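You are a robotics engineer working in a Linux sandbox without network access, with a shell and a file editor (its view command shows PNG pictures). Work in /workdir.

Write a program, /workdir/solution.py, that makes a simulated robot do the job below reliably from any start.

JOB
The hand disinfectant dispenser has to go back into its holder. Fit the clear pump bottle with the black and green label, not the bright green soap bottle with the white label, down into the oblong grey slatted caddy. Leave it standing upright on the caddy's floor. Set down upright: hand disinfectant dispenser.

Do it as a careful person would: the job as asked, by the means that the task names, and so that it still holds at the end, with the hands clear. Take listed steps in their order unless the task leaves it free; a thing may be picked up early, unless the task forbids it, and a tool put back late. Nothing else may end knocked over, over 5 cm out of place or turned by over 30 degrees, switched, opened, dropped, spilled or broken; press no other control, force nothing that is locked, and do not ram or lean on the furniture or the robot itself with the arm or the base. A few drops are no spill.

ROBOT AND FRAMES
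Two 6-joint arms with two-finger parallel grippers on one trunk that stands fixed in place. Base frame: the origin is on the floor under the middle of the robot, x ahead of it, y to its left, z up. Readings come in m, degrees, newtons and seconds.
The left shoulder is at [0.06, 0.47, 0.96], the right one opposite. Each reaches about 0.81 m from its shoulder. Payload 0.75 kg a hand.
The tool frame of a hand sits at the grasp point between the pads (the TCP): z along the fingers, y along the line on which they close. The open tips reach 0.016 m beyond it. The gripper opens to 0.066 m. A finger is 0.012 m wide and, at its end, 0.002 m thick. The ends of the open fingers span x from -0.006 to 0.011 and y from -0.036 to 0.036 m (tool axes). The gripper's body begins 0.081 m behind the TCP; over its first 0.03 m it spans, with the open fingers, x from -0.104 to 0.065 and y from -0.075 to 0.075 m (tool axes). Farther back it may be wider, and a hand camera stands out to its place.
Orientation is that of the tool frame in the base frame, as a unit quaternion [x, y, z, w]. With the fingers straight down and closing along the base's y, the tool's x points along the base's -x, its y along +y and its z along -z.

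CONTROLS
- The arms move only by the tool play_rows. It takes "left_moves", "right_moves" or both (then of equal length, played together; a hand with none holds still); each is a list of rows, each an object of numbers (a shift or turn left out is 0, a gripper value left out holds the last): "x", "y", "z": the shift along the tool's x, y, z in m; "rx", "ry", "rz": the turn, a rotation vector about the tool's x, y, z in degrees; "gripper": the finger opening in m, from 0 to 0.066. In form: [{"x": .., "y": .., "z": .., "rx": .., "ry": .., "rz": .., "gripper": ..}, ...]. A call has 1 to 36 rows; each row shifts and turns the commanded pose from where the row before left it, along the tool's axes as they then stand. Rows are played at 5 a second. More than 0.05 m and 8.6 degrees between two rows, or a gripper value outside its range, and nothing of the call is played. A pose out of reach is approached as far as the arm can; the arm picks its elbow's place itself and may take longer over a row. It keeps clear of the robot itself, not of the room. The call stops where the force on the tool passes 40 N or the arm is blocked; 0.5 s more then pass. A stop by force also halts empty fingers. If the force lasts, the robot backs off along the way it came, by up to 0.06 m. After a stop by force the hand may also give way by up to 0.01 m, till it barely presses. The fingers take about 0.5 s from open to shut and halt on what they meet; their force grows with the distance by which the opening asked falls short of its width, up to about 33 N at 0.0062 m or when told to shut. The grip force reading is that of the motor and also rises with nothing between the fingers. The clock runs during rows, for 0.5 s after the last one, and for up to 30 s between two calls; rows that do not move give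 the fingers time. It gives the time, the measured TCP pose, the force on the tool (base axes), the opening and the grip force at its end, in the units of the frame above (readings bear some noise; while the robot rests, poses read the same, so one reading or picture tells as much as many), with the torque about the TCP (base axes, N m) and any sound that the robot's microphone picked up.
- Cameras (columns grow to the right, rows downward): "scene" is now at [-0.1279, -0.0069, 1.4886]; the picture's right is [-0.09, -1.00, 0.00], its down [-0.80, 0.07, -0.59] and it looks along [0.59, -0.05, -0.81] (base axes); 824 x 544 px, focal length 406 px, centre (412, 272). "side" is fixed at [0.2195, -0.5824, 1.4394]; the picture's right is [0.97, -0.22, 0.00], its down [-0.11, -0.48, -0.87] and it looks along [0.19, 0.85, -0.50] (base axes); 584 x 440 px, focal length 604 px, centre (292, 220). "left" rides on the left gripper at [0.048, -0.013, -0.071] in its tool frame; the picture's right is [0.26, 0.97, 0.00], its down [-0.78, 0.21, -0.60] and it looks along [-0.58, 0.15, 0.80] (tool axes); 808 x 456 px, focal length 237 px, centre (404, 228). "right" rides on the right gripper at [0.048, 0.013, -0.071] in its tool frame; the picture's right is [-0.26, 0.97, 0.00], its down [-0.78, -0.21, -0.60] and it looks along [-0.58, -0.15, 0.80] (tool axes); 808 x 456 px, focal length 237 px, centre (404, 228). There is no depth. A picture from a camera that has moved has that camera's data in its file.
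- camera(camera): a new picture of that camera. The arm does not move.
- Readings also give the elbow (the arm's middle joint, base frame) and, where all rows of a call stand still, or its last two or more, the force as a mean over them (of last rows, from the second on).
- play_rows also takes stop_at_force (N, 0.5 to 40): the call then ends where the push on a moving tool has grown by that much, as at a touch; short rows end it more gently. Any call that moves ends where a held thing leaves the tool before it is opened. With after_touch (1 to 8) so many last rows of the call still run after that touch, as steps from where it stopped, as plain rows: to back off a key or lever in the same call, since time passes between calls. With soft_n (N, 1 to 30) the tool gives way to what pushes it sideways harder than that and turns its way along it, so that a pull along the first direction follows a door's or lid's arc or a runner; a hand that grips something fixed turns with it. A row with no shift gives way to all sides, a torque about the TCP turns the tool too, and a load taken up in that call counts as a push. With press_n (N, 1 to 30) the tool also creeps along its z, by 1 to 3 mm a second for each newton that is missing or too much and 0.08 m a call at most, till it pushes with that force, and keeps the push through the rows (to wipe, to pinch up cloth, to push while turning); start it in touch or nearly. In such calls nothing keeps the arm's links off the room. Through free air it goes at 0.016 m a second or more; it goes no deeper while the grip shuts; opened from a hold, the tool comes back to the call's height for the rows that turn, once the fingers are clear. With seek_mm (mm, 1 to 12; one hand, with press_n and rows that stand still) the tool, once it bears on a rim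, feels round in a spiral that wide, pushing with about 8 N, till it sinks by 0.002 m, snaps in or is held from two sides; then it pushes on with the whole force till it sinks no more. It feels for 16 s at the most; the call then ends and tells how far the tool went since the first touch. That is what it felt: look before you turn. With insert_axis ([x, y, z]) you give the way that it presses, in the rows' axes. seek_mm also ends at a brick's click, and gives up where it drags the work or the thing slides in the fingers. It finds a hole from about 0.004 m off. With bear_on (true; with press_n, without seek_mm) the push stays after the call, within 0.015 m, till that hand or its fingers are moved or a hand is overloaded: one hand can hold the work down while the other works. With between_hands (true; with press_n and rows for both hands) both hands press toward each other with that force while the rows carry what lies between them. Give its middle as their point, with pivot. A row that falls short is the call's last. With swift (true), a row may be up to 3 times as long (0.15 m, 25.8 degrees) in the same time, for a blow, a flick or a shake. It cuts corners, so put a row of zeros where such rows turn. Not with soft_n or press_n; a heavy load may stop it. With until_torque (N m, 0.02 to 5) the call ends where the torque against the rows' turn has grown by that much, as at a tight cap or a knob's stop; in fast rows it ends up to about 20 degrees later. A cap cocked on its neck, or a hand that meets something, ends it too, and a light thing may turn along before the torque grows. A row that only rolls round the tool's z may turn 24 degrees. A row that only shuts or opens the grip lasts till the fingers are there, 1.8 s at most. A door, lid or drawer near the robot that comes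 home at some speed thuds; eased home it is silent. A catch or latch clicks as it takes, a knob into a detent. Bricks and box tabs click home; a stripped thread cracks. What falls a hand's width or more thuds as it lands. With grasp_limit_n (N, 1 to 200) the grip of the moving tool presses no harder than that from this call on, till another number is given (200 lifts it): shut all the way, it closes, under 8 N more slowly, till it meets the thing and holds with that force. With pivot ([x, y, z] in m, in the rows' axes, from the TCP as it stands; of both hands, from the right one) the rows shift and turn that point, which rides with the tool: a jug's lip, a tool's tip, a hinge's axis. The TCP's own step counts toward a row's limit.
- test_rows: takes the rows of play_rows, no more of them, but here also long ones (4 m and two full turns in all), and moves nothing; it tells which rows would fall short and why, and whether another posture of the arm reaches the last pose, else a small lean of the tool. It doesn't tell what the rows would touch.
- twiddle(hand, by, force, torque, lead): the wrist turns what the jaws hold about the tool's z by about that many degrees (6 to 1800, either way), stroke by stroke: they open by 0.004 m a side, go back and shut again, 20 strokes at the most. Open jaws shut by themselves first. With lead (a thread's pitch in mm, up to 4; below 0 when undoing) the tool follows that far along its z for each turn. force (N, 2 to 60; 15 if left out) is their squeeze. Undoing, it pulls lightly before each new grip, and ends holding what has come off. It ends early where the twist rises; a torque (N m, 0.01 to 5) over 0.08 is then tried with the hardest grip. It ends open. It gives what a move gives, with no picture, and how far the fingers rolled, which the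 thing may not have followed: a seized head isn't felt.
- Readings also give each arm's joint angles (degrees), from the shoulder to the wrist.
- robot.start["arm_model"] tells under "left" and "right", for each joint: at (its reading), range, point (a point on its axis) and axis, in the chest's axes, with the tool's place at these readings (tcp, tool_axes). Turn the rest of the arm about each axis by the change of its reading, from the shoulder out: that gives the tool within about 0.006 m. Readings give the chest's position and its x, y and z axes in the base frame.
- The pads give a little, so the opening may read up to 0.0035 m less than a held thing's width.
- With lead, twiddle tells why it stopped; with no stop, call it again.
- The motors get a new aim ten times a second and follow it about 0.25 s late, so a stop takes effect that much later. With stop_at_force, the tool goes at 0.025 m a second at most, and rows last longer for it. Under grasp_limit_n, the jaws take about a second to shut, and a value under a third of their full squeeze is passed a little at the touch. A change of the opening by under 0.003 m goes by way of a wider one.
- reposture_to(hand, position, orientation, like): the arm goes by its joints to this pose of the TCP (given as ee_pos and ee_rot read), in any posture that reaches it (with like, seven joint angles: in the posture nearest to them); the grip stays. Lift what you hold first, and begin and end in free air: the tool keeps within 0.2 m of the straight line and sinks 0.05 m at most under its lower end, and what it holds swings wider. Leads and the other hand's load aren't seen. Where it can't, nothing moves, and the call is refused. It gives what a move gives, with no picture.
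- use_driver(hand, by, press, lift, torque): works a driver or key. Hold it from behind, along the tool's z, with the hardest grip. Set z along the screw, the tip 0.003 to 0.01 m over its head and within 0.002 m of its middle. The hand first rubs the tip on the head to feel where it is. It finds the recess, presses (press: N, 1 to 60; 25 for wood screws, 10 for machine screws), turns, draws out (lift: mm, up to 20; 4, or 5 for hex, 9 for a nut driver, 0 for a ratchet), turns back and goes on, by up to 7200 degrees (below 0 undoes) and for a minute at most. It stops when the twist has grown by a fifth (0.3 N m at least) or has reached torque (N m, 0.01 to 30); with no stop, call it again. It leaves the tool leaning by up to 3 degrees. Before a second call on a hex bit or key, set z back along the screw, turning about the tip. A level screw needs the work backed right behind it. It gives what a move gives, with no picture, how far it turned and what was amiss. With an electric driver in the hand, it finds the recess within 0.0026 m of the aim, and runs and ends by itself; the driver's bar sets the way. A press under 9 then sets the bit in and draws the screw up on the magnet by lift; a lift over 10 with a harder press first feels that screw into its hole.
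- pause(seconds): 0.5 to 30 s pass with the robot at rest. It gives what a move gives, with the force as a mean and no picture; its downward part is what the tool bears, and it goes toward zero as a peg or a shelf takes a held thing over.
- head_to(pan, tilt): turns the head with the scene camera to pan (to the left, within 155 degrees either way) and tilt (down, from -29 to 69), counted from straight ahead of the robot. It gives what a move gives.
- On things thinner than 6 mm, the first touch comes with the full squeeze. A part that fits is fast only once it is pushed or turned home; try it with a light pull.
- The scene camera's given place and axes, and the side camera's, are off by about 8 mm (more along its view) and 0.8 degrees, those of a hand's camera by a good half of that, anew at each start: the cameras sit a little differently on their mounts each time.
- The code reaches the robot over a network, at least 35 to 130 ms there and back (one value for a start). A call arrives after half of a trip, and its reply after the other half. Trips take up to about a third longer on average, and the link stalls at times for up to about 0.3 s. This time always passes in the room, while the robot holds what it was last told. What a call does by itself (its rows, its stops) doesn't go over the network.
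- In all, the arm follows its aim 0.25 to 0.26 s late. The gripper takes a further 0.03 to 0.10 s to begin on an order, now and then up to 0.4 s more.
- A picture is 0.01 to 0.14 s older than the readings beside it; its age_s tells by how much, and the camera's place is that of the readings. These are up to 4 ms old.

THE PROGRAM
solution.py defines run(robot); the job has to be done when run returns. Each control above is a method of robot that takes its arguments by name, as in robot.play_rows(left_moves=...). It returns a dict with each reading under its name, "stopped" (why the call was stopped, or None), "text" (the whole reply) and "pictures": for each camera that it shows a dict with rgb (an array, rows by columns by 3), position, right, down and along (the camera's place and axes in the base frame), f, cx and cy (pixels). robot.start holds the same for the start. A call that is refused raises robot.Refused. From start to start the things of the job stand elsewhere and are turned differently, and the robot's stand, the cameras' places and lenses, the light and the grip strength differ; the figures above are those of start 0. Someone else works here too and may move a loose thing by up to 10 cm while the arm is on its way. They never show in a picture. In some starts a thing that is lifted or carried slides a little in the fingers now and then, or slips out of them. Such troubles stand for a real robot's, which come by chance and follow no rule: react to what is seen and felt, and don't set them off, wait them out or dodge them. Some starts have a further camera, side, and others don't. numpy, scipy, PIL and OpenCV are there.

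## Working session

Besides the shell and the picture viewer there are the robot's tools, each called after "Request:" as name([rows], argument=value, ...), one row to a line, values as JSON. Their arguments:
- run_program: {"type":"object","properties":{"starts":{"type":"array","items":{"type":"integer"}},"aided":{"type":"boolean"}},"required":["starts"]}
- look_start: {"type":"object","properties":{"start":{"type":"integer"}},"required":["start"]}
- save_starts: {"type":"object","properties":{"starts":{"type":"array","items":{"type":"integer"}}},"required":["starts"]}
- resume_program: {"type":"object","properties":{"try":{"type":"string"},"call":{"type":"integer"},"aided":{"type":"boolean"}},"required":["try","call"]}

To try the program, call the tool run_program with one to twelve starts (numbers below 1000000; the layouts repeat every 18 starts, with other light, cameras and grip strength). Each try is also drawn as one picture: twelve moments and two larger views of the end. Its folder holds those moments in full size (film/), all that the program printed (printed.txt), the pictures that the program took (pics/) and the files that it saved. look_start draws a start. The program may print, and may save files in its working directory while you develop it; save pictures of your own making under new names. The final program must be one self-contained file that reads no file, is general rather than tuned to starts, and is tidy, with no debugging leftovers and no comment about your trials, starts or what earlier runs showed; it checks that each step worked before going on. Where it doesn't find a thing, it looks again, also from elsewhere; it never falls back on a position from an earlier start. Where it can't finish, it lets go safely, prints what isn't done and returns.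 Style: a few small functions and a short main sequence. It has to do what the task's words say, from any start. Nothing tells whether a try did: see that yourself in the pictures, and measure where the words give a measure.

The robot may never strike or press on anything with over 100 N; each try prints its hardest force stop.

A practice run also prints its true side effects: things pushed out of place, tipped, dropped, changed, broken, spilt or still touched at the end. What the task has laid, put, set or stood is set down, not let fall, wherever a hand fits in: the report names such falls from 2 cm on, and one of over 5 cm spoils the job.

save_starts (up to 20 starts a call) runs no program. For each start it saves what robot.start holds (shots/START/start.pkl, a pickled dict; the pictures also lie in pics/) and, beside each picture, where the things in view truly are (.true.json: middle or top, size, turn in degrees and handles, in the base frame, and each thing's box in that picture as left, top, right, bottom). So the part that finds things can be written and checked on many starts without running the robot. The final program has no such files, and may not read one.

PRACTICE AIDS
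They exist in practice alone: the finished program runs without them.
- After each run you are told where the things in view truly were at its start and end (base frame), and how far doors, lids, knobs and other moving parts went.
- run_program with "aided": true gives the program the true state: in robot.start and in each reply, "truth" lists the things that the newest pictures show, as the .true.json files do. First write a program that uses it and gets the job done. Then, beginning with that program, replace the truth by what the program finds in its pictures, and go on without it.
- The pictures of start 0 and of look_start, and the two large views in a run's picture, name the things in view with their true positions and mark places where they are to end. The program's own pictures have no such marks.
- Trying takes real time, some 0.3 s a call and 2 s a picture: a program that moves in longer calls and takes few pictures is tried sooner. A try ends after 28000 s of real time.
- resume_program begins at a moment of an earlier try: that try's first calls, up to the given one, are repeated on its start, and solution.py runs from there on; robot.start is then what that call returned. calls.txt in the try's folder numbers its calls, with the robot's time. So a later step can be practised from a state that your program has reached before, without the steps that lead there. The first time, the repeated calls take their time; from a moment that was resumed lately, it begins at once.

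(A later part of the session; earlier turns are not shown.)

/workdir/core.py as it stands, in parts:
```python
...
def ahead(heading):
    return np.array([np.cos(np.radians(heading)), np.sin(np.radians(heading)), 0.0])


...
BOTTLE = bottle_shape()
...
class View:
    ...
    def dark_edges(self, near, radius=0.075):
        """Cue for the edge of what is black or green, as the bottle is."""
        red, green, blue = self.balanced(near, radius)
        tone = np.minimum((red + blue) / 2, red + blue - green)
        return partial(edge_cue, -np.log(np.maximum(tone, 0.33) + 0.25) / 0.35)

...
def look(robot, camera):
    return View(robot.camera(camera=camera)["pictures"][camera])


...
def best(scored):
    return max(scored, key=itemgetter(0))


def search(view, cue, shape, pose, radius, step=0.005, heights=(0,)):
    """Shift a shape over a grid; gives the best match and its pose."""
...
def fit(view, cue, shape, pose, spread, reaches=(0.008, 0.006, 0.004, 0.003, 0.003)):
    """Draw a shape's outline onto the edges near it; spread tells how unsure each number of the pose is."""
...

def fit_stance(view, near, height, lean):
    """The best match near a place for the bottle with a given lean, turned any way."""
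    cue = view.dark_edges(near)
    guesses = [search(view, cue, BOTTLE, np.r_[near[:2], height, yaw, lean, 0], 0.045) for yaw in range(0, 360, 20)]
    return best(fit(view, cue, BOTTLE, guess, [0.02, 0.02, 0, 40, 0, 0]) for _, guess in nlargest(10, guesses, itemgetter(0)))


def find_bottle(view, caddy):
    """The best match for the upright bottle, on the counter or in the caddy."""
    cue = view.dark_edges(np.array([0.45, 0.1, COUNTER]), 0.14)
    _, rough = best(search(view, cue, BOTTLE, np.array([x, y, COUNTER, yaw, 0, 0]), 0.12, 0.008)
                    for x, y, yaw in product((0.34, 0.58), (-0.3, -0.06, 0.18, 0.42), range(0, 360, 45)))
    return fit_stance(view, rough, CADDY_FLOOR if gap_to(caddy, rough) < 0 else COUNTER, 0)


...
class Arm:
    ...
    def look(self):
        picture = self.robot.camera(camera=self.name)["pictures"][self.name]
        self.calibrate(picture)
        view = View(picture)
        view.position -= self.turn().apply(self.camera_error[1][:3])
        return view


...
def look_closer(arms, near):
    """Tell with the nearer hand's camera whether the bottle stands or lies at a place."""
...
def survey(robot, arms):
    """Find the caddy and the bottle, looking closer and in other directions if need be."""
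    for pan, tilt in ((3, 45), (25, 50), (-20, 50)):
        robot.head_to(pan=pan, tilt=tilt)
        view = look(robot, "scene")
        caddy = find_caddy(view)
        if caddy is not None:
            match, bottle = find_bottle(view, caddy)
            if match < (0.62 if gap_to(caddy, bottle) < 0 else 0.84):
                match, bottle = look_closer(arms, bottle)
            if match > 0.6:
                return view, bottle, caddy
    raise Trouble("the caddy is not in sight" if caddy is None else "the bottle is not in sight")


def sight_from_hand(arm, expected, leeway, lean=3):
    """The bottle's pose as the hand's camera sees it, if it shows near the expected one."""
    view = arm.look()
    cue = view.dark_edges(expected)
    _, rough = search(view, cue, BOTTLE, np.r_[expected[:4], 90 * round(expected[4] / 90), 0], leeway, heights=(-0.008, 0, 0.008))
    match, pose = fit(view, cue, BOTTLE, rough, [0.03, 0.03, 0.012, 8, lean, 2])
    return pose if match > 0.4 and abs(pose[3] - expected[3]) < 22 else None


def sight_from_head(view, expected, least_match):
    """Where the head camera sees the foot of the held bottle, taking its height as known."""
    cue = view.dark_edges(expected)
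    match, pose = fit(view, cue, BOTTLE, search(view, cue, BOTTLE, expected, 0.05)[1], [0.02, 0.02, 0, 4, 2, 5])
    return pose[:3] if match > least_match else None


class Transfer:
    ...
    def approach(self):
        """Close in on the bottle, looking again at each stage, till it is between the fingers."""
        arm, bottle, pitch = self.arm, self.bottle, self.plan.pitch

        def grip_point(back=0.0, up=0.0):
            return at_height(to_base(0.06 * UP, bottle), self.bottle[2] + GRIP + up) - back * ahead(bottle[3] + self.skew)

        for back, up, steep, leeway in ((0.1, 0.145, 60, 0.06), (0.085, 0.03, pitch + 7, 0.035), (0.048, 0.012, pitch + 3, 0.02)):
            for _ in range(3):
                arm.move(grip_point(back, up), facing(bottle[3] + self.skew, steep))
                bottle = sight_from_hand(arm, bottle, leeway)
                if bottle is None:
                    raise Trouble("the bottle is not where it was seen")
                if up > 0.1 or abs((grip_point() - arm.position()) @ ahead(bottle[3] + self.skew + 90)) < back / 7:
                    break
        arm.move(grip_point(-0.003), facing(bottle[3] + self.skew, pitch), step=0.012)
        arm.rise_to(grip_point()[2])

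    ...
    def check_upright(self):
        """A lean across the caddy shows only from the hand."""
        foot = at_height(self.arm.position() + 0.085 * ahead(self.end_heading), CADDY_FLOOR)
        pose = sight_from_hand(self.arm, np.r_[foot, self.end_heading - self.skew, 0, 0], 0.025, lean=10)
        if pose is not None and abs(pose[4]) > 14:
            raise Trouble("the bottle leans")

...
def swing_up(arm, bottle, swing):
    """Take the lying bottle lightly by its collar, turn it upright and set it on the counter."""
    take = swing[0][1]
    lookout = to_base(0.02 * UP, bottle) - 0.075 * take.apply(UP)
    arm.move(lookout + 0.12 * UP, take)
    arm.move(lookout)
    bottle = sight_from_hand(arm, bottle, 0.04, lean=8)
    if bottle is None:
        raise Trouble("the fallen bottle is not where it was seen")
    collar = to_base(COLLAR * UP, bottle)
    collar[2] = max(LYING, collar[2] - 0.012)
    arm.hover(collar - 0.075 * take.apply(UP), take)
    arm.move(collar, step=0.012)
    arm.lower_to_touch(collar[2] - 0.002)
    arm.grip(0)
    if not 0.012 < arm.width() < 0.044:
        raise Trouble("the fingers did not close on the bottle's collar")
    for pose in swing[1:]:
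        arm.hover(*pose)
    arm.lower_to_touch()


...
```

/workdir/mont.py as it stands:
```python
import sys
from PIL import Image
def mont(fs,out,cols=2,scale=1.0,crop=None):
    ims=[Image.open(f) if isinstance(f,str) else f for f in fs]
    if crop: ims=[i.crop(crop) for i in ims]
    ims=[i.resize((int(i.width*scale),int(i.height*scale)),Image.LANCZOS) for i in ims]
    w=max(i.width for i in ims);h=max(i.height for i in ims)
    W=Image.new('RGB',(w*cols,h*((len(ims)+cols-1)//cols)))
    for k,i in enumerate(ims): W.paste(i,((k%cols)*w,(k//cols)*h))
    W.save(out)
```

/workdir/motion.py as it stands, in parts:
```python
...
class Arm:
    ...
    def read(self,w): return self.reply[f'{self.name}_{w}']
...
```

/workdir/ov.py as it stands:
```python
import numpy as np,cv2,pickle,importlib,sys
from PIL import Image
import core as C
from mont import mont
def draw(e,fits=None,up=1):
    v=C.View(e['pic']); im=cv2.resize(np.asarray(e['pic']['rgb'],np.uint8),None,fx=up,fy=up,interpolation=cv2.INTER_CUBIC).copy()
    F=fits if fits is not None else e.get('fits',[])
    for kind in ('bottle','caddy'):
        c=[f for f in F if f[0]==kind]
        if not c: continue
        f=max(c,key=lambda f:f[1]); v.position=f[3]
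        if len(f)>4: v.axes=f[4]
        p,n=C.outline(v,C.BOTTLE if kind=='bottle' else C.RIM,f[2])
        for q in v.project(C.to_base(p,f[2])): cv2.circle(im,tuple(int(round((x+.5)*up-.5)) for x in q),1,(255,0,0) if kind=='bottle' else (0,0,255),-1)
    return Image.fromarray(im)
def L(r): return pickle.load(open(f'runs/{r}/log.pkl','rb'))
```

```bash
cd /workdir && cat devtail.py && cat topple.py && cat t28.py && cat brief.sh
```

```text
import pickle as _pickle, inspect as _inspect, builtins as _b, time as _time
np.set_printoptions(suppress=True,linewidth=200,precision=3)
_f=None
def _say(*a):
    if _f: _b.print(*a,file=_f,flush=True)
def print(*a): _say('PRINT',*a); _b.print(*[str(x)[:70] for x in a])
class _Spy:
    def __init__(s,r):
        s._r=r; s.start=r.start; s.Refused=r.Refused; s.truth={}; s.log=[]; s.moves=[]; s.state={}
        if r.start.get('time_s',0)>1:
            s.start=dict(r.start); s.start.setdefault('arm_model',{'left': {'point': [[0.06, 0.47, -0.048], [0.06, 0.47, 0.0], [0.06, 0.47, 0.0], [0.1243, 0.393, 0.2889], [0.2505, 0.2418, 0.324], [0.3136, 0.1662, 0.3415], [0.3129, 0.167, 0.2368]]}, 'right': {'point': [[0.06, -0.47, -0.0481], [0.06, -0.47, 0.0], [0.06, -0.47, 0.0], [0.1383, -0.3306, 0.2608], [0.2327, -0.1623, 0.3132], [0.28, -0.0782, 0.3395], [0.2792, -0.0796, 0.2347]]}})
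            s.start['pictures']={c:r.camera(camera=c)['pictures'][c] for c in('left','right')}
        s._note('start',{},r.start)
    def _note(s,name,kw,rep):
        t=rep.get('truth') or []
        for t in (t if isinstance(t,list) else t.get('things',[])): s.truth[t['name']+('_top' if 'top' in t else '')]=t
        s.state={**s.state,**{k:v for k,v in rep.items() if k not in('pictures','truth','text','arm_model')}}
        s.n=s.__dict__.get('n',-1)+1
        tag=next((f.function for f in _inspect.stack(0) if f.function not in('_note','<lambda>','look','play','move','hover','follow_caddy','w','__init__','views')),'')
        if name=='play_rows':
            h='left' if 'left_moves' in kw else 'right'; a=_arms.get(h)
            s.moves.append((h,tag,a.aim.copy(),a.aim_turn.as_quat(),rep[h+'_ee_pos'],rep[h+'_ee_rot'],rep[h+'_joint angles'],a.shoulder,rep[h+'_width']))
            _say(s.n,f"{rep['time_s']}s",h[0],tag,np.array(rep[h+'_ee_pos']),'err',((np.array(rep[h+'_ee_pos'])-a.aim)*1000).round(),'F',np.round(rep[h+'_force']),'w',rep[h+'_width'])
        if rep.get('stopped'): _say('STOP',rep['stopped'])
        for l in rep['text'].split('\n'):
            if 'sound' in l or 'heard' in l: _say('SOUND',l)
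        if name=='camera':
            s.log.append(dict(tag=tag,cam=kw['camera'],pic=rep['pictures'][kw['camera']],truth=dict(s.truth),state=s.state))
            b=s.truth.get('hand disinfectant bottle'); c=s.truth.get('sink caddy')
            _say(s.n,'  PIC',len(s.log)-1,kw['camera'],tag,*(('true',b['centre'],b['yaw'],b['tilt']) if b else ()),*(('caddy',c['centre'][:2],c['yaw']) if c else ()))
        return rep
    def __getattr__(s,n):
        return lambda **kw: s._note(n,kw,getattr(s._r,n)(**kw))
_arms={}
def _trace(name,show):
    f=globals()[name]
    def w(*a,**k):
        r=f(*a,**k); show(a,r); return r
    globals()[name]=w
_run=run
def run(robot):
    global _f
    _f=open('say.txt','w'); R=_Spy(robot)
    init=Arm.__init__
    def i2(s,r,n): init(s,r,n); _arms[n]=s
    Arm.__init__=i2
    def onfit(a,r):
        k='bottle' if a[2] is BOTTLE else 'caddy' if a[2] is RIM else 'tips' if a[2] is FINGERTIPS else 'other'
        if R.log: R.log[-1].setdefault('fits',[]).append((k,r[0],r[1],a[0].position.copy()))
        if k=='bottle' and R.log[-1]['tag'] not in('survey','_run','look_closer'): _say('     fit',round(r[0],2),r[1])
    _trace('fit',onfit)
    _trace('find_bottle',lambda a,r:_say('     bottle',r[1],round(r[0],2)))
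    _trace('look_closer',lambda a,r:_say('     closer',r[1],round(r[0],2)))
    _trace('find_caddy',lambda a,r:_say('     caddy',r))
    _trace('choose_plan',lambda a,r:_say('PLAN',r.arm.name,*[np.round(np.array(x,float),3) for x in r[1:]]))
    try: _run(R)
    finally: _pickle.dump(R.log,open('log.pkl','wb')); _pickle.dump(R.moves,open('moves.pkl','wb'))

def _true(R):
    b=R.truth['hand disinfectant bottle']; top=np.array(R.truth['disinfectant pump']['handles'][0]); c=np.array(b['centre']); u=(top-c)/np.linalg.norm(top-c)
    if b['tilt']<20: return np.r_[c[:2],b['foot_top_z'][0],b['yaw'],0,0]
    h=np.degrees(np.arctan2(u[1],u[0])); s=90 if abs(wrap(b['yaw']-90-h))<90 else -90
    return np.r_[at_height(c-.074*u,LYING),h+s,s,0]
def _j7(arm,q,turn):
    w=arm.wrist(q,turn); r=arm.slopes(q,turn)[1]; f=np.cos(r)*level(w)+np.sin(r)*UP; l=turn.inv().apply(f)
    return np.degrees(np.arctan2(l[1],-l[0]))
def _run(robot):
    arms = [Arm(robot, name) for name in ("left", "right")]
    for arm in arms:
        arm.calibrate(robot.start["pictures"][arm.name]); arm.park()
    rng=np.random.default_rng(int(abs(robot.start['left_ee_pos'][0])*1e5)+SEED)
    robot.head_to(pan=3,tilt=45)
    for k in range(7):
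        view,seen,caddy=survey(robot,arms); T=_true(robot)
        _say('TRUE',T,robot.truth['hand disinfectant bottle']['tilt']); _b.print('%d:%d'%(robot.truth['hand disinfectant bottle']['tilt'],wrap(T[3]-T[4])),end=' ')
        if k==6 or T[2]<.89: break
        if T[4]==0:
            if k==5: break
            g=list(grasps(arms,T,(35,30,25),(0,-10,10,-20,20)))
            if not g: return
            _,arm,h,p=best(g); t=Transfer(robot,Plan(arm,h,p,T[:3],h,False),T,caddy); t.approach(); arm.grip(0)
            arm.move(arm.aim+.05*UP)
            for _ in range(500):
                q=np.array([caddy[0]+rng.uniform(-.1,0.02),caddy[1]+rng.uniform(.22,.36),1.0]); hh=rng.uniform(-140,140); ro=rng.choice([-58,58])
                turn=Rotation.from_rotvec(np.radians(ro)*ahead(hh))*facing(hh,p)
                if arm.ease(q,turn)>.6 and abs(_j7(arm,q,turn))<150 and arm.ease(q,facing(hh,p))>.6 and abs(hh-h)<150 and gap_to(caddy,q+.15*ahead(hh-np.sign(ro)*90))>.03: break
            else: return
            arm.move(q+.03*UP,facing(hh,p)); arm.hover(q-.005*UP,turn); arm.play([{'gripper':OPEN},{},dict(arm.row_to(arm.aim-.045*turn.apply(UP),arm.aim_turn)),dict(arm.row_to(arm.aim-.045*turn.apply(UP),arm.aim_turn))]); arm.park()
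        else:
            if not attempt(lambda: stand_up(arms,T if USE_TRUTH else seen)): return
USE_TRUTH=False
SEED=1
_lg=Arm.let_go
def _lg2(s):
    if s.holds(): s.robot.camera(camera=s.name)
    _lg(s)
Arm.let_go=_lg2
from ov import *
from data import *
from itertools import product
from functools import partial
from multiprocessing import Pool
def tube(v,p):
    px=v.project(C.to_base(np.linspace(.1,.125,8)[:,None]*C.UP,p)); d=px[-1]-px[0]; n=np.array([-d[1],d[0]])/np.linalg.norm(d)
    img=v.__dict__.setdefault('dl',-np.log(v.rgb[...,0]+20)/.3)
    sh=np.arange(-.008,.0081,.001)*v.scale(p)
    return C.contrast(partial(C.line_cue,img),px+sh[:,None,None]*n,n).max()
def one(e):
    v=C.View(e['pic']); T=tpose(e); near=C.to_base(.035*C.UP,T); near=np.r_[near[:2],.9,0,0,0]
    cue=v.dark_edges(near); out=[]
    for z,lean in ((.9,0),(.924,90),(.924,-90)):
        for yaw in range(0,360,20):
            m,p=C.search(v,cue,C.BOTTLE,np.r_[near[:2]-(.03*C.ahead(yaw-lean)[:2] if lean else 0),z,yaw,lean,0],.045)
            m,p=C.fit(v,cue,C.BOTTLE,p,[.02,.02,0,40,0,20 if lean else 0])
            ok=(lean==0)==(T[4]==0) and (lean==0 or (abs(C.wrap(p[3]-p[4]-T[3]+T[4]))<15 and lean==T[4]))
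            out.append((m,tube(v,p),ok,lean,p[5]))
    return e['id'],e['cam'],T[4],np.array(out)
E=[e for e in load('02[2-9]',['_run','survey','look_closer']) if 'disinfectant pump' in e['truth']]+list(load('019',['_run']))
def fresh(e):
    b=e['truth']['hand disinfectant bottle']; return b['tilt'] in(0,89,90) and .9<b['centre'][2]<.977 and (b['tilt']==0 or abs(np.linalg.norm(np.array(e['truth']['disinfectant pump']['handles'][0])-b['centre'])-.1)<.005)
E=[e for e in E if fresh(e)]
U=[e for e in E if tpose(e)[4]==0 and (e['cam']!='scene' or max(f[1] for f in e['fits'] if f[0]=='bottle')<.88)]
E=[e for e in E if tpose(e)[4] and e['id'] not in('024/200#6','024/200#8','024/200#10','024/200#12')]+U
with Pool(2) as P: R=P.map(one,E)
pickle.dump(R,open('t28.pkl','wb'))
for cam in('scene','hand'):
  for lying in (1,0):
    S=[r for r in R if (r[1]=='scene')==(cam=='scene') and (r[2]!=0)==lying]
    for w in (0,.15,.3,.5):
        mg=[]
        for r in S:
            o=r[3]; sc=o[:,0]+w*o[:,1]; mg.append((sc[o[:,2]>0].max() if o[:,2].any() else 0)-sc[o[:,2]==0].max())
        print(cam,'lying' if lying else 'upright',len(S),w,np.sort(mg)[:6].round(2),S[np.argmin(mg)][0])
grep -vE "park|approach|sight_from_hand|^     (caddy \[|bottle)|lower_to|let_go \[| grip \[" runs/$1/say.txt | awk '/^     fit/{if(!p)next} {p=($0~/scene/); print}' | cut -c1-125 | sed 's/  */ /g; s/F \[[^]]*\]//'
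```

```bash
cd /workdir && sed -n 305,405p core.py; cat t21.py t27.py data.py ov.py; ls runs | tail -20; nproc
```

```text
        if not 0.18 < span < REACH:
            return -1
        x, y, z = turn.inv().apply(np.cos(rise) * level(wrist) + np.sin(rise) * UP)
        bend, twist = np.degrees([np.arctan2(np.hypot(x, y), z), np.arctan2(abs(y), -x)])
        return min((REACH - span) / 0.04, (115 - bend) / 25, bend / 25, (160 - twist) / 25, 1)

    def fell_short(self):
        angle = np.degrees((self.aim_turn.inv() * self.turn()).magnitude())
        return angle > 7 or np.linalg.norm((self.position() - self.aim)[:2]) > 0.02

    def play(self, rows):
        for i in range(0, len(rows), 36):
            self.reply = self.robot.play_rows(**{self.name + "_moves": rows[i:i + 36]})
            if self.reply["stopped"] or self.fell_short():
                self.aim, self.aim_turn = self.position(), self.turn()
            if self.reply["stopped"]:
                raise Trouble(self.reply["stopped"])

    def row_to(self, position, turn):
        """The row that takes the commanded pose there, drawn in where the arm is too short."""
        wrist = self.wrist(position, turn)
        excess = 1 - np.sqrt(0.6 ** 2 - wrist[2] ** 2) / np.linalg.norm(wrist[:2])
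        position = position - max(0, excess) * at_height(wrist, 0)
        back = self.aim_turn.inv()
        numbers = np.r_[back.apply(position - self.aim), (back * turn).as_rotvec(degrees=True)]
        self.aim, self.aim_turn = position, turn
        return dict(zip(("x", "y", "z", "rx", "ry", "rz"), numbers.tolist()))

    def move(self, position, turn=None, step=0.035):
        start, turn = self.aim, self.aim_turn if turn is None else turn
        angle = np.degrees((self.aim_turn.inv() * turn).magnitude())
        count = 1 + int(max(np.linalg.norm(position - start) / step, angle / 7))
        turns = Slerp([0, count], Rotation.concatenate([self.aim_turn, turn]))
        self.play([self.row_to(start + (position - start) * i / count, turns(i)) for i in range(1, count + 1)])

    def hover(self, position, turn):
        """Move slowly, aiming as much higher as the hand will sag; it sags most while the upper arm rises."""
        sag = self.aim[2] - self.position()[2]
        rise = self.slopes(position + sag * UP, turn)[0] - self.slopes(self.aim, self.aim_turn)[0]
        self.move(position + np.clip(sag + rise / 2, min(sag, 0.008), max(sag, 0.02)) * UP, turn, step=0.018)

    def rise_to(self, height):
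        """Aim higher till the sagging hand has truly come up that far."""
        for _ in range(3):
            if self.position()[2] < height - 0.005:
                self.move(self.aim + (height - self.position()[2]) * UP, step=0.012)

    def lower_to_touch(self, lowest=COUNTER + 0.05):
        """Go down in short steps till the hand no longer follows, then stop pressing."""
        while self.position()[2] > lowest:
            before = self.position()[2]
            self.move(at_height(self.aim, min(self.aim[2], before + 0.006) - 0.01), step=0.006)
            if before - self.position()[2] < 0.005 and self.position()[2] - self.aim[2] > 0.008:
                self.move(at_height(self.aim, self.position()[2] - 0.003))
                return

    def grip(self, opening):
        self.play([{"gripper": opening}])

    def holds(self):
        return 0.004 < self.width() < OPEN - 0.004

    def let_go(self):
        """Open and back away under the pump's nozzle."""
        if self.holds():
            self.grip(OPEN)
        start, turn = at_height(self.aim, self.position()[2] - 0.004), self.aim_turn
        self.rise_to(CADDY_RIM + 0.05)
        for back, up in ((0.035, 0.057), (0.085, 0.074)):
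            place = start + back * level(np.cross(UP, turn.apply([0, 1, 0])))
            self.hover(at_height(place, max(start[2], CADDY_RIM + up)), turn)

    def park(self):
        """Rise over the bottle's height and go aside, out of the head camera's view."""
        self.move(at_height(self.aim, max(self.aim[2], 1.15)))
        self.move(np.array([0.33, 0.55 * self.side, 1.2]), facing(0, 55))
        if self.width() < OPEN - 0.005:
            self.grip(OPEN)

    def calibrate(self, picture):
        """Tell from the open fingertips in a picture how far the hand's camera sits off its given place."""
        view = View(picture)
        cue = view.dark_edges(self.position() + self.turn().apply([0.03, 0, 0.03]), 0.01)
        view.position = self.turn().inv().apply(view.position - self.position())
        view.axes = self.turn().inv().apply(view.axes)
        _, rough = search(view, cue, FINGERTIPS, np.zeros(6), 0.014, 0.002, np.arange(-0.009, 0.01, 0.003))
        found = fit(view, cue, FINGERTIPS, rough, [0.004, 0.004, 0.004, 0, 0, 0], (0.003, 0.002, 0.0015))
        self.camera_error = best([self.camera_error, found])

    def look(self):
        picture = self.robot.camera(camera=self.name)["pictures"][self.name]
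        self.calibrate(picture)
        view = View(picture)
        view.position -= self.turn().apply(self.camera_error[1][:3])
        return view


# ---------------------------------------------------------------- planning

def ease_at(arm, place, heading, pitch, height=CARRY + 0.006):
    return arm.ease(at_height(place, height), facing(heading, pitch))
import sys,re,glob,numpy as np,core as C
np.set_printoptions(suppress=True,linewidth=200,precision=3)
arr=lambda s:np.array(re.search(r'\[([^]]*)\]',s).group(1).split(),float)
for d in sorted(glob.glob(f'runs/{sys.argv[1]}*')):
    T=None
    for l in open(d+'/say.txt'):
        if l.startswith('TRUE'):
            if T is not None and T[4]: print('-> tilt',l.split()[-1])
            T=arr(l)
            if T[4]: print(d[5:],'hd %d lean %d'%(C.wrap(T[3]-T[4]),T[4]),end=' '); col=C.to_base(C.COLLAR*C.UP,T); u=C.ahead(T[3]-T[4]); A=np.array([u,np.cross(C.UP,u),C.UP])
        elif T is not None and T[4]:
            if l.startswith('     fit'): f=arr(l); print('fit',l.split()[1],(A@(C.to_base(C.COLLAR*C.UP,f)-col)*1000).round(),end=' ')
            elif ' grip ' in l and float(l.split()[-1])<.06: print('#'+l.split()[0],l.split()[2],'grip',(A@(arr(l)-col)*1000).round(),l.split()[-1],end=' ')
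            elif '_lg2' in l: print('held tilt',l.split('caddy')[0].split()[-1],end=' ')
            elif 'lower_to' in l: z=arr(l)[2]; w=l.split()[-1]
            elif ' grip ' in l and 'z' in dir(): print('down',z,w,end=' '); del z
    print()
from ov import *
from data import *
import sys
ims=[]
for e in load(sys.argv[1],['look_closer']):
    T=tpose(e)
    if e['truth']['hand disinfectant bottle']['centre'][2]>1: continue
    F=[f for f in e['fits'] if f[0]=='bottle']; f=max(F,key=lambda f:f[1])
    ok=f[2][4]==T[4] and abs(C.wrap(f[2][3]-T[3]))<15
    print(e['id'],T[4],['%.2f'%max(g[1] for g in F if g[2][4]==l) for l in (0,90,-90)],((f[2]-T)[:2]*1000).round(),'' if ok else 'WRONG')
    ims.append(draw(e).crop((270,50,530,280)))
mont(ims[:15],'pics/a.png',5,1.1)
import pickle,glob,numpy as np
np.set_printoptions(suppress=True,linewidth=200,precision=3)
def load(pat,tags=None,cam=None):
    for d in sorted(glob.glob(f'runs/{pat}*'),key=lambda s:(s.split('_')[0],int(s.split('start')[1].split('_')[0]))):
        try: L=pickle.load(open(d+'/log.pkl','rb'))
        except Exception: continue
        for i,e in enumerate(L):
            if (tags is None or e['tag'] in tags) and (cam is None or (e['cam']=='scene')==(cam=='scene')):
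                e['id']=f"{d[5:].replace('_start','/')}#{i}"; yield e
def tb(e):
    b=e['truth']['hand disinfectant bottle']; top=np.array(e['truth']['disinfectant pump']['handles'][0]); c=np.array(b['centre'])
    if b['tilt']==0: return np.array([*c[:2],b['foot_top_z'][0],b['yaw']])
    return np.array([*(c-(top-c)*0.074/0.099),b['yaw']])
def tc(e):
    c=e['truth']['sink caddy_top']; return np.array([*c['top'][:2],0.9,c['yaw']])
def shots():
    import os
    from summ import truth
    for s in sorted(map(int,os.listdir('shots'))):
        d=pickle.load(open(f'shots/{s}/start.pkl','rb'))
        yield dict(id=f's{s}',tag='start',cam='scene',pic=d['pictures']['scene'],truth=truth(s),state=d)
def tpose(e):
    import core as C
    b=e['truth']['hand disinfectant bottle']; top=np.array(e['truth']['disinfectant pump']['handles'][0]); c=np.array(b['centre']); u=(top-c)/np.linalg.norm(top-c)
    if b['tilt']<20: return np.r_[c[:2],b['foot_top_z'][0],b['yaw'],0,0]
    h=np.degrees(np.arctan2(u[1],u[0])); s=90 if abs(C.wrap(b['yaw']-90-h))<90 else -90
    return np.r_[C.at_height(c-.074*u,.924),h+s,s,0]
import numpy as np,cv2,pickle,importlib,sys
from PIL import Image
import core as C
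from mont import mont
def draw(e,fits=None,up=1):
    v=C.View(e['pic']); im=cv2.resize(np.asarray(e['pic']['rgb'],np.uint8),None,fx=up,fy=up,interpolation=cv2.INTER_CUBIC).copy()
    F=fits if fits is not None else e.get('fits',[])
    for kind in ('bottle','caddy'):
        c=[f for f in F if f[0]==kind]
        if not c: continue
        f=max(c,key=lambda f:f[1]); v.position=f[3]
        if len(f)>4: v.axes=f[4]
        p,n=C.outline(v,C.BOTTLE if kind=='bottle' else C.RIM,f[2])
        for q in v.project(C.to_base(p,f[2])): cv2.circle(im,tuple(int(round((x+.5)*up-.5)) for x in q),1,(255,0,0) if kind=='bottle' else (0,0,255),-1)
    return Image.fromarray(im)
def L(r): return pickle.load(open(f'runs/{r}/log.pkl','rb'))
019_start211
020_start208
021_start208
022_start200
022_start202
022_start204
022_start205
022_start207
022_start209
023_start200
024_start200
024_start202
024_start204
024_start205
024_start207
024_start209
025_start200
025_start202
025_start205
025_start207
2
```

```bash
cd /workdir && python - <<'E'
s=open('core.py').read()
old=s[s.index("def fit_stance"):s.index("def find_bottle")]
new='''def fit_stance(view, near, height, lean):
    """The best match near a place for the bottle with a given lean, turned any way."""
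    cue, spread = view.dark_edges(near), [0.02, 0.02, 0, 40, 0, 20 if lean else 0]
    feet = {yaw: near[:3] - (0.03 if lean else 0) * ahead(yaw - lean) for yaw in range(0, 360, 20)}
    guesses = [search(view, cue, BOTTLE, np.r_[foot[:2], height, yaw, lean, 0], 0.045) for yaw, foot in feet.items()]
    return best(fit(view, cue, BOTTLE, guess, spread) for _, guess in nlargest(10, guesses, itemgetter(0)))


'''
s=s.replace(old,new)
s=s.replace('''                match, bottle = look_closer(arms, bottle)
            if match > 0.6:''','''                close_match, close = look_closer(arms, bottle)
                match, bottle = close_match, close if close[4] or match < 0.6 else bottle
            if match > 0.6:''')
old=s[s.index("def sight_from_hand"):s.index("def sight_from_head")]
new='''def sight_from_hand(arm, expected, leeway, leans=(3, 2)):
    """The bottle's pose as the hand's camera sees it, if it shows near the expected one."""
    view = arm.look()
    cue = view.dark_edges(expected)
    _, rough = search(view, cue, BOTTLE, expected, leeway, heights=(-0.008, 0, 0.008))
    match, pose = fit(view, cue, BOTTLE, rough, [0.03, 0.03, 0.012, 8, *leans])
    return pose if match > 0.4 and abs(pose[3] - expected[3]) < 22 else None


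'''
s=s.replace(old,new)
s=s.replace("bottle = sight_from_hand(arm, bottle, leeway)","bottle = sight_from_hand(arm, np.r_[bottle[:4], 0, 0], leeway)")
s=s.replace("0.025, lean=10)","0.025, leans=(10, 2))")
s=s.replace("0.04, lean=8)","0.04, leans=(8, 10))")
open('core.py','w').write(s)
E
cat core.py devtail.py > solution.py; python -c "import core"
```

```text
(no output)
```

Request:
run_program(starts=[212,213,214,215,216,217,218,219,220,221,222,223])

```text
start 212: the program ran to its end; ended at 53 s after 43 calls; force stops 0; side effects: none; picture: runs/026_start212/film.png
truly, at the start (base frame, m): hand disinfectant bottle middle [0.307, 0.243, 0.974], turned 4.0 degrees; sink caddy top [0.46, -0.08, 0.907], turned -90.0 degrees; disinfectant pump middle [0.3, 0.237, 1.065], slid to -0.0 (shut 0.0, open 0.009); sink caddy middle [0.46, -0.08, 0.926], turned -90.0 degrees; steel wool tuft middle [0.458, -0.144, 0.915], turned -90.0 degrees; drip tray middle [0.46, -0.08, 0.908], turned -90.0 degrees; dish brush middle [0.54, 0.42, 0.92], turned -90.0 degrees; store cupboard drawer middle [0.55, -0.092, 0.777], slid to 0.0 (shut 0.0, open 0.595)
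truly, at the end (base frame, m): hand disinfectant bottle middle [0.461, -0.056, 0.981], turned -83.0 degrees; sink caddy top [0.46, -0.08, 0.907], turned -90.0 degrees; sink plug middle [0.36, -0.6, 0.913], turned -90.0 degrees; dish brush middle [0.54, 0.42, 0.92], turned -90.0 degrees; mug middle [0.61, 0.63, 0.947], turned -120.0 degrees; teaspoon middle [0.57, 0.79, 0.907], turned -80.0 degrees
truly, parts that move: disinfectant pump slides from 0 (shut) to 9 (open) mm: -0 at the start, -0 to -0 on the way, -0 at the end; store cupboard drawer slides from 0 (shut) to 595 (open) mm: 0 at the start, 0 to 0 on the way, 0 at the end; pan cupboard drawer slides from 0 (shut) to 595 (open) mm: 0 at the start, 0 to 0 on the way, 0 at the end
The dispenser stands in the caddy.

start 213: the program ran to its end; ended at 47 s after 40 calls; force stops 0; side effects: none; picture: runs/026_start213/film.png
truly, at the start (base frame, m): hand disinfectant bottle middle [0.545, 0.256, 0.974], turned -146.0 degrees; sink caddy top [0.46, -0.03, 0.907], turned -90.0 degrees; disinfectant pump middle [0.548, 0.264, 1.065], slid to -0.0 (shut 0.0, open 0.009); steel wool tuft middle [0.458, -0.095, 0.915], turned -90.0 degrees; sink caddy middle [0.46, -0.03, 0.926], turned -90.0 degrees; drip tray middle [0.46, -0.03, 0.908], turned -90.0 degrees; dish brush middle [0.54, 0.47, 0.92], turned -90.0 degrees; store cupboard drawer middle [0.55, -0.042, 0.777], slid to 0.0 (shut 0.0, open 0.595); dish cloth middle [0.711, 0.169, 0.914], its own corners [[0.672, 0.2, 0.901], [0.628, 0.125, 0.902], [0.794, 0.098, 0.901], [0.803, 0.268, 0.904]], 29% lying open
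truly, at the end (base frame, m): hand disinfectant bottle middle [0.469, -0.027, 0.981], turned 91.0 degrees; sink caddy top [0.46, -0.03, 0.907], turned -90.0 degrees; sink plug middle [0.36, -0.55, 0.913], turned -90.0 degrees; dish brush middle [0.54, 0.47, 0.92], turned -90.0 degrees; mug middle [0.61, 0.68, 0.947], turned -120.0 degrees; sink plug middle [0.36, -0.85, 0.913], turned -90.0 degrees
truly, parts that move: disinfectant pump slides from 0 (shut) to 9 (open) mm: -0 at the start, -0 to -0 on the way, -0 at the end; store cupboard drawer slides from 0 (shut) to 595 (open) mm: 0 at the start, 0 to 0 on the way, 0 at the end; pan cupboard drawer slides from 0 (shut) to 595 (open) mm: 0 at the start, 0 to 0 on the way, 0 at the end; soap dispenser pump slides from 0 (shut) to 13 (open) mm: -0 at the start, -0 to -0 on the way, -0 at the end; washing-up liquid flip lid turns from 0 (shut) to 150 (open) degrees: -0 at the start, -0 to -0 on the way, -0 at the end
The dispenser stands in the caddy.

start 214: the program ran to its end; ended at 48 s after 38 calls; force stops 0; side effects: none; picture: runs/026_start214/film.png
truly, at the start (base frame, m): hand disinfectant bottle middle [0.547, 0.123, 0.974], turned -26.0 degrees; sink caddy top [0.51, -0.08, 0.907], turned -90.0 degrees; disinfectant pump middle [0.538, 0.121, 1.065], slid to -0.0 (shut 0.0, open 0.009); steel wool tuft middle [0.508, -0.145, 0.915], turned -90.0 degrees; sink caddy middle [0.51, -0.08, 0.926], turned -90.0 degrees; drip tray middle [0.51, -0.08, 0.908], turned -90.0 degrees; dish brush middle [0.59, 0.42, 0.92], turned -90.0 degrees
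truly, at the end (base frame, m): hand disinfectant bottle middle [0.514, -0.063, 0.981], turned -74.0 degrees; sink caddy top [0.51, -0.08, 0.907], turned -90.0 degrees; sink plug middle [0.41, -0.6, 0.913], turned -90.0 degrees; dish brush middle [0.59, 0.42, 0.92], turned -90.0 degrees; mug middle [0.66, 0.63, 0.947], turned -120.0 degrees
truly, parts that move: disinfectant pump slides from 0 (shut) to 9 (open) mm: -0 at the start, -0 to -0 on the way, -0 at the end; store cupboard drawer slides from 0 (shut) to 595 (open) mm: 0 at the start, 0 to 0 on the way, 0 at the end; pan cupboard drawer slides from 0 (shut) to 595 (open) mm: 0 at the start, 0 to 0 on the way, 0 at the end; washing-up liquid flip lid turns from 0 (shut) to 150 (open) degrees: -0 at the start, -0 to -0 on the way, -0 at the end
The dispenser stands in the caddy.

start 215: the program ran to its end; ended at 114 s after 94 calls; force stops 0; side effects: none; picture: runs/026_start215/film.png
truly, at the start (base frame, m): hand disinfectant bottle middle [0.405, 0.198, 0.974], turned -86.0 degrees; sink caddy top [0.46, -0.18, 0.907], turned -90.0 degrees; sink caddy middle [0.46, -0.18, 0.926], turned -90.0 degrees; drip tray middle [0.46, -0.18, 0.908], turned -90.0 degrees; steel wool tuft middle [0.458, -0.244, 0.915], turned -90.0 degrees; teaspoon middle [0.57, 0.69, 0.907], turned -80.0 degrees; disinfectant pump middle [0.399, 0.205, 1.065], slid to -0.0 (shut 0.0, open 0.009); measuring jug middle [0.615, 0.9, 0.972], turned -70.0 degrees; mug middle [0.61, 0.53, 0.947], turned -120.0 degrees; tumbler middle [0.71, 0.72, 0.946], turned -90.0 degrees; kitchen scale tare button middle [0.549, 1.035, 0.919], slid to -0.0 (shut 0.0, open 0.002); store cupboard drawer middle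 [0.55, -0.192, 0.777], slid to 0.0 (shut 0.0, open 0.595)
truly, at the end (base frame, m): hand disinfectant bottle middle [0.463, -0.171, 0.981], turned -92.0 degrees; sink caddy top [0.46, -0.18, 0.907], turned -90.0 degrees; sink plug middle [0.36, -0.7, 0.913], turned -90.0 degrees; mug middle [0.61, 0.53, 0.947], turned -120.0 degrees; teaspoon middle [0.57, 0.69, 0.907], turned -80.0 degrees; disinfectant pump middle [0.458, -0.163, 1.072], slid to -0.0 (shut 0.0, open 0.009); rubber glove middle [0.657, -0.465, 0.924]; dish brush middle [0.54, 0.32, 0.92], turned -90.0 degrees; steel wool tuft middle [0.458, -0.244, 0.915], turned -90.0 degrees
truly, parts that move: disinfectant pump slides from 0 (shut) to 9 (open) mm: -0 at the start, -0 to -0 on the way, -0 at the end; kitchen scale tare button slides from 0 (shut) to 2 (open) mm: -0 at the start, -0 to -0 on the way, -0 at the end; store cupboard drawer slides from 0 (shut) to 595 (open) mm: 0 at the start, 0 to 0 on the way, 0 at the end; pan cupboard drawer slides from 0 (shut) to 595 (open) mm: 0 at the start, 0 to 0 on the way, 0 at the end
Trouble: the bottle slid in the fingers
The dispenser stands in the caddy.

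start 216: the program ran to its end; ended at 46 s after 36 calls; force stops 0; side effects: none; picture: runs/026_start216/film.png
truly, at the start (base frame, m): hand disinfectant bottle middle [0.415, 0.161, 0.974], turned 74.0 degrees; sink caddy top [0.51, -0.03, 0.907], turned -90.0 degrees; disinfectant pump middle [0.418, 0.153, 1.065], slid to -0.0 (shut 0.0, open 0.009); steel wool tuft middle [0.508, -0.094, 0.915], turned -90.0 degrees; sink caddy middle [0.51, -0.03, 0.926], turned -90.0 degrees; drip tray middle [0.51, -0.03, 0.908], turned -90.0 degrees; dish brush middle [0.59, 0.47, 0.92], turned -90.0 degrees
truly, at the end (base frame, m): hand disinfectant bottle middle [0.51, -0.009, 0.981], turned 99.0 degrees; sink caddy top [0.51, -0.03, 0.907], turned -90.0 degrees; sink plug middle [0.41, -0.55, 0.913], turned -90.0 degrees; dish brush middle [0.59, 0.47, 0.92], turned -90.0 degrees; sink plug middle [0.41, -0.85, 0.913], turned -90.0 degrees; mug middle [0.66, 0.68, 0.947], turned -120.0 degrees
truly, parts that move: disinfectant pump slides from 0 (shut) to 9 (open) mm: -0 at the start, -0 to -0 on the way, -0 at the end; store cupboard drawer slides from 0 (shut) to 595 (open) mm: 0 at the start, 0 to 0 on the way, 0 at the end; pan cupboard drawer slides from 0 (shut) to 595 (open) mm: 0 at the start, 0 to 0 on the way, 0 at the end
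The dispenser stands in the caddy.

start 217: the program ran to its end; ended at 49 s after 41 calls; force stops 0; side effects: none; picture: runs/026_start217/film.png
truly, at the start (base frame, m): hand disinfectant bottle middle [0.374, -0.002, 0.974], turned 25.0 degrees; sink caddy top [0.51, -0.13, 0.907], turned -90.0 degrees; disinfectant pump middle [0.37, -0.01, 1.065], slid to -0.0 (shut 0.0, open 0.009); steel wool tuft middle [0.508, -0.194, 0.915], turned -90.0 degrees; sink caddy middle [0.51, -0.13, 0.926], turned -90.0 degrees; drip tray middle [0.51, -0.13, 0.908], turned -90.0 degrees; store cupboard drawer middle [0.6, -0.142, 0.777], slid to 0.0 (shut 0.0, open 0.595); rubber glove middle [0.723, -0.339, 0.914]; rubber glove middle [0.707, -0.415, 0.924]
truly, at the end (base frame, m): hand disinfectant bottle middle [0.51, -0.117, 0.981], turned 90.0 degrees; sink caddy top [0.51, -0.13, 0.907], turned -90.0 degrees; sink plug middle [0.41, -0.65, 0.913], turned -90.0 degrees; mug middle [0.66, 0.58, 0.947], turned -120.0 degrees; dish brush middle [0.59, 0.37, 0.92], turned -90.0 degrees; teaspoon middle [0.62, 0.74, 0.907], turned -80.0 degrees
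truly, parts that move: disinfectant pump slides from 0 (shut) to 9 (open) mm: -0 at the start, -0 to -0 on the way, -0 at the end; store cupboard drawer slides from 0 (shut) to 595 (open) mm: 0 at the start, 0 to 0 on the way, 0 at the end
The dispenser stands in the caddy.

start 218: the program ran to its end; ended at 68 s after 44 calls; force stops 0; side effects: hand rub tipped; hand rub on the floor; hand rub was dropped, not set down; something was spilt; picture: runs/026_start218/film.png
truly, at the start (base frame, m): hand disinfectant bottle middle [0.451, 0.117, 0.974], turned 38.0 degrees; sink caddy top [0.46, -0.08, 0.907], turned -90.0 degrees; disinfectant pump middle [0.449, 0.109, 1.065], slid to -0.0 (shut 0.0, open 0.009); sink caddy middle [0.46, -0.08, 0.926], turned -90.0 degrees; steel wool tuft middle [0.458, -0.145, 0.915], turned -90.0 degrees; drip tray middle [0.46, -0.08, 0.908], turned -90.0 degrees; dish brush middle [0.54, 0.42, 0.92], turned -90.0 degrees
truly, at the end (base frame, m): hand disinfectant bottle middle [0.264, -0.659, 0.024], turned -172.0 degrees; sink caddy top [0.46, -0.08, 0.907], turned -90.0 degrees; sink plug middle [0.36, -0.6, 0.913], turned -90.0 degrees; dish brush middle [0.54, 0.42, 0.92], turned -90.0 degrees; mug middle [0.61, 0.63, 0.947], turned -120.0 degrees
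truly, parts that move: disinfectant pump slides from 0 (shut) to 9 (open) mm: -0 at the start, -0 to 7.5 on the way, -0 at the end; store cupboard drawer slides from 0 (shut) to 595 (open) mm: 0 at the start, 0 to 0 on the way, 0 at the end; tap spout turns from 0 (shut) to 62 (open) degrees: 0 at the start, 0 to 0 on the way, 0 at the end
Trouble: the bottle slid in the fingers
Not done: the dispenser is not seen standing in the caddy, as the bottle is not in sight

start 219: the program ran to its end; ended at 86 s after 67 calls; force stops 0; side effects: none; picture: runs/026_start219/film.png
truly, at the start (base frame, m): hand disinfectant bottle middle [0.537, 0.083, 0.974], turned 44.0 degrees; sink caddy top [0.51, -0.13, 0.907], turned -90.0 degrees; sink caddy middle [0.51, -0.13, 0.926], turned -90.0 degrees; steel wool tuft middle [0.508, -0.194, 0.915], turned -90.0 degrees; drip tray middle [0.51, -0.13, 0.908], turned -90.0 degrees; teaspoon middle [0.62, 0.74, 0.907], turned -80.0 degrees; disinfectant pump middle [0.535, 0.074, 1.065], slid to -0.0 (shut 0.0, open 0.009); mug middle [0.66, 0.58, 0.947], turned -120.0 degrees; measuring jug middle [0.665, 0.95, 0.972], turned -70.0 degrees
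truly, at the end (base frame, m): hand disinfectant bottle middle [0.522, -0.133, 0.981], turned 89.0 degrees; sink caddy top [0.51, -0.13, 0.907], turned -90.0 degrees; sink plug middle [0.41, -0.65, 0.913], turned -90.0 degrees; mug middle [0.66, 0.58, 0.947], turned -120.0 degrees; dish brush middle [0.59, 0.37, 0.92], turned -90.0 degrees; teaspoon middle [0.62, 0.74, 0.907], turned -80.0 degrees
truly, parts that move: disinfectant pump slides from 0 (shut) to 9 (open) mm: -0 at the start, -0 to -0 on the way, -0 at the end; store cupboard drawer slides from 0 (shut) to 595 (open) mm: 0 at the start, 0 to 0 on the way, 0 at the end; pan cupboard drawer slides from 0 (shut) to 595 (open) mm: 0 at the start, 0 to 0 on the way, 0 at the end
The dispenser stands in the caddy.

start 220: the program ran to its end; ended at 51 s after 41 calls; force stops 0; side effects: none; picture: runs/026_start220/film.png
truly, at the start (base frame, m): hand disinfectant bottle middle [0.37, 0.233, 0.974], turned -14.0 degrees; sink caddy top [0.46, -0.03, 0.907], turned -90.0 degrees; disinfectant pump middle [0.362, 0.23, 1.065], slid to -0.0 (shut 0.0, open 0.009); steel wool tuft middle [0.458, -0.094, 0.915], turned -90.0 degrees; sink caddy middle [0.46, -0.03, 0.926], turned -90.0 degrees; drip tray middle [0.46, -0.03, 0.908], turned -90.0 degrees; dish brush middle [0.54, 0.47, 0.92], turned -90.0 degrees; store cupboard drawer middle [0.55, -0.042, 0.777], slid to 0.0 (shut 0.0, open 0.595)
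truly, at the end (base frame, m): hand disinfectant bottle middle [0.461, -0.02, 0.981], turned -89.0 degrees; sink caddy top [0.46, -0.03, 0.907], turned -90.0 degrees; sink plug middle [0.36, -0.55, 0.913], turned -90.0 degrees; dish brush middle [0.54, 0.47, 0.92], turned -90.0 degrees; mug middle [0.61, 0.68, 0.947], turned -120.0 degrees; sink plug middle [0.36, -0.85, 0.913], turned -90.0 degrees
truly, parts that move: disinfectant pump slides from 0 (shut) to 9 (open) mm: -0 at the start, -0 to -0 on the way, -0 at the end; store cupboard drawer slides from 0 (shut) to 595 (open) mm: 0 at the start, 0 to 0 on the way, 0 at the end; pan cupboard drawer slides from 0 (shut) to 595 (open) mm: 0 at the start, 0 to 0 on the way, 0 at the end
The dispenser stands in the caddy.

start 221: the program ran to its end; ended at 107 s after 85 calls; force stops 0; side effects: something was spilt; picture: runs/026_start221/film.png
truly, at the start (base frame, m): hand disinfectant bottle middle [0.321, 0.233, 0.974], turned -4.0 degrees; sink caddy top [0.46, -0.08, 0.907], turned -90.0 degrees; disinfectant pump middle [0.314, 0.229, 1.065], slid to -0.0 (shut 0.0, open 0.009); sink caddy middle [0.46, -0.08, 0.926], turned -90.0 degrees; steel wool tuft middle [0.458, -0.144, 0.915], turned -90.0 degrees; drip tray middle [0.46, -0.08, 0.908], turned -90.0 degrees; dish brush middle [0.54, 0.42, 0.92], turned -90.0 degrees; store cupboard drawer middle [0.55, -0.092, 0.777], slid to 0.0 (shut 0.0, open 0.595)
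truly, at the end (base frame, m): hand disinfectant bottle middle [0.468, -0.077, 0.981], turned -89.0 degrees; sink caddy top [0.462, -0.092, 0.907], turned -88.0 degrees; sink plug middle [0.36, -0.6, 0.913], turned -90.0 degrees; dish brush middle [0.54, 0.42, 0.92], turned -90.0 degrees; mug middle [0.61, 0.63, 0.947], turned -120.0 degrees; teaspoon middle [0.57, 0.79, 0.907], turned -80.0 degrees; sink plug middle [0.36, -0.9, 0.913], turned -90.0 degrees
truly, parts that move: disinfectant pump slides from 0 (shut) to 9 (open) mm: -0 at the start, -0 to 5.2 on the way, -0 at the end; store cupboard drawer slides from 0 (shut) to 595 (open) mm: 0 at the start, 0 to 0 on the way, 0 at the end; pan cupboard drawer slides from 0 (shut) to 595 (open) mm: 0 at the start, 0 to 0 on the way, 0 at the end
Trouble: the bottle slid in the fingers
Trouble: the bottle slid in the fingers
The dispenser stands in the caddy.

start 222: the program ran to its end; ended at 53 s after 41 calls; force stops 0; side effects: none; picture: runs/026_start222/film.png
truly, at the start (base frame, m): hand disinfectant bottle middle [0.29, 0.157, 0.974], turned -70.0 degrees; sink caddy top [0.46, -0.08, 0.907], turned -90.0 degrees; disinfectant pump middle [0.283, 0.162, 1.065], slid to -0.0 (shut 0.0, open 0.009); steel wool tuft middle [0.458, -0.145, 0.915], turned -90.0 degrees; sink caddy middle [0.46, -0.08, 0.926], turned -90.0 degrees; drip tray middle [0.46, -0.08, 0.908], turned -90.0 degrees; dish brush middle [0.54, 0.42, 0.92], turned -90.0 degrees; store cupboard drawer middle [0.55, -0.092, 0.777], slid to 0.0 (shut 0.0, open 0.595)
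truly, at the end (base frame, m): hand disinfectant bottle middle [0.467, -0.071, 0.981], turned -92.0 degrees; sink caddy top [0.46, -0.08, 0.907], turned -90.0 degrees; sink plug middle [0.36, -0.6, 0.913], turned -90.0 degrees; dish brush middle [0.54, 0.42, 0.92], turned -90.0 degrees; mug middle [0.61, 0.63, 0.947], turned -120.0 degrees; teaspoon middle [0.57, 0.79, 0.907], turned -80.0 degrees
truly, parts that move: disinfectant pump slides from 0 (shut) to 9 (open) mm: -0 at the start, -0 to -0 on the way, -0 at the end; store cupboard drawer slides from 0 (shut) to 595 (open) mm: 0 at the start, 0 to 0 on the way, 0 at the end
The dispenser stands in the caddy.

start 223: the program ran to its end; ended at 55 s after 44 calls; force stops 0; side effects: none; picture: runs/026_start223/film.png
truly, at the start (base frame, m): hand disinfectant bottle middle [0.508, 0.291, 0.974], turned 30.0 degrees; sink caddy top [0.51, -0.03, 0.907], turned -90.0 degrees; disinfectant pump middle [0.504, 0.283, 1.065], slid to -0.0 (shut 0.0, open 0.009); steel wool tuft middle [0.508, -0.095, 0.915], turned -90.0 degrees; sink caddy middle [0.51, -0.03, 0.926], turned -90.0 degrees; drip tray middle [0.51, -0.03, 0.908], turned -90.0 degrees; dish brush middle [0.59, 0.47, 0.92], turned -90.0 degrees
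truly, at the end (base frame, m): hand disinfectant bottle middle [0.512, -0.011, 0.981], turned -85.0 degrees; sink caddy top [0.51, -0.03, 0.907], turned -90.0 degrees; sink plug middle [0.41, -0.55, 0.913], turned -90.0 degrees; dish brush middle [0.59, 0.47, 0.92], turned -90.0 degrees; sink plug middle [0.41, -0.85, 0.913], turned -90.0 degrees; mug middle [0.66, 0.68, 0.947], turned -120.0 degrees
truly, parts that move: disinfectant pump slides from 0 (shut) to 9 (open) mm: -0 at the start, -0 to -0 on the way, -0 at the end; store cupboard drawer slides from 0 (shut) to 595 (open) mm: 0 at the start, 0 to 0 on the way, 0 at the end; pan cupboard drawer slides from 0 (shut) to 595 (open) mm: 0 at the start, 0 to 0 on the way, 0 at the end
The dispenser stands in the caddy.
```

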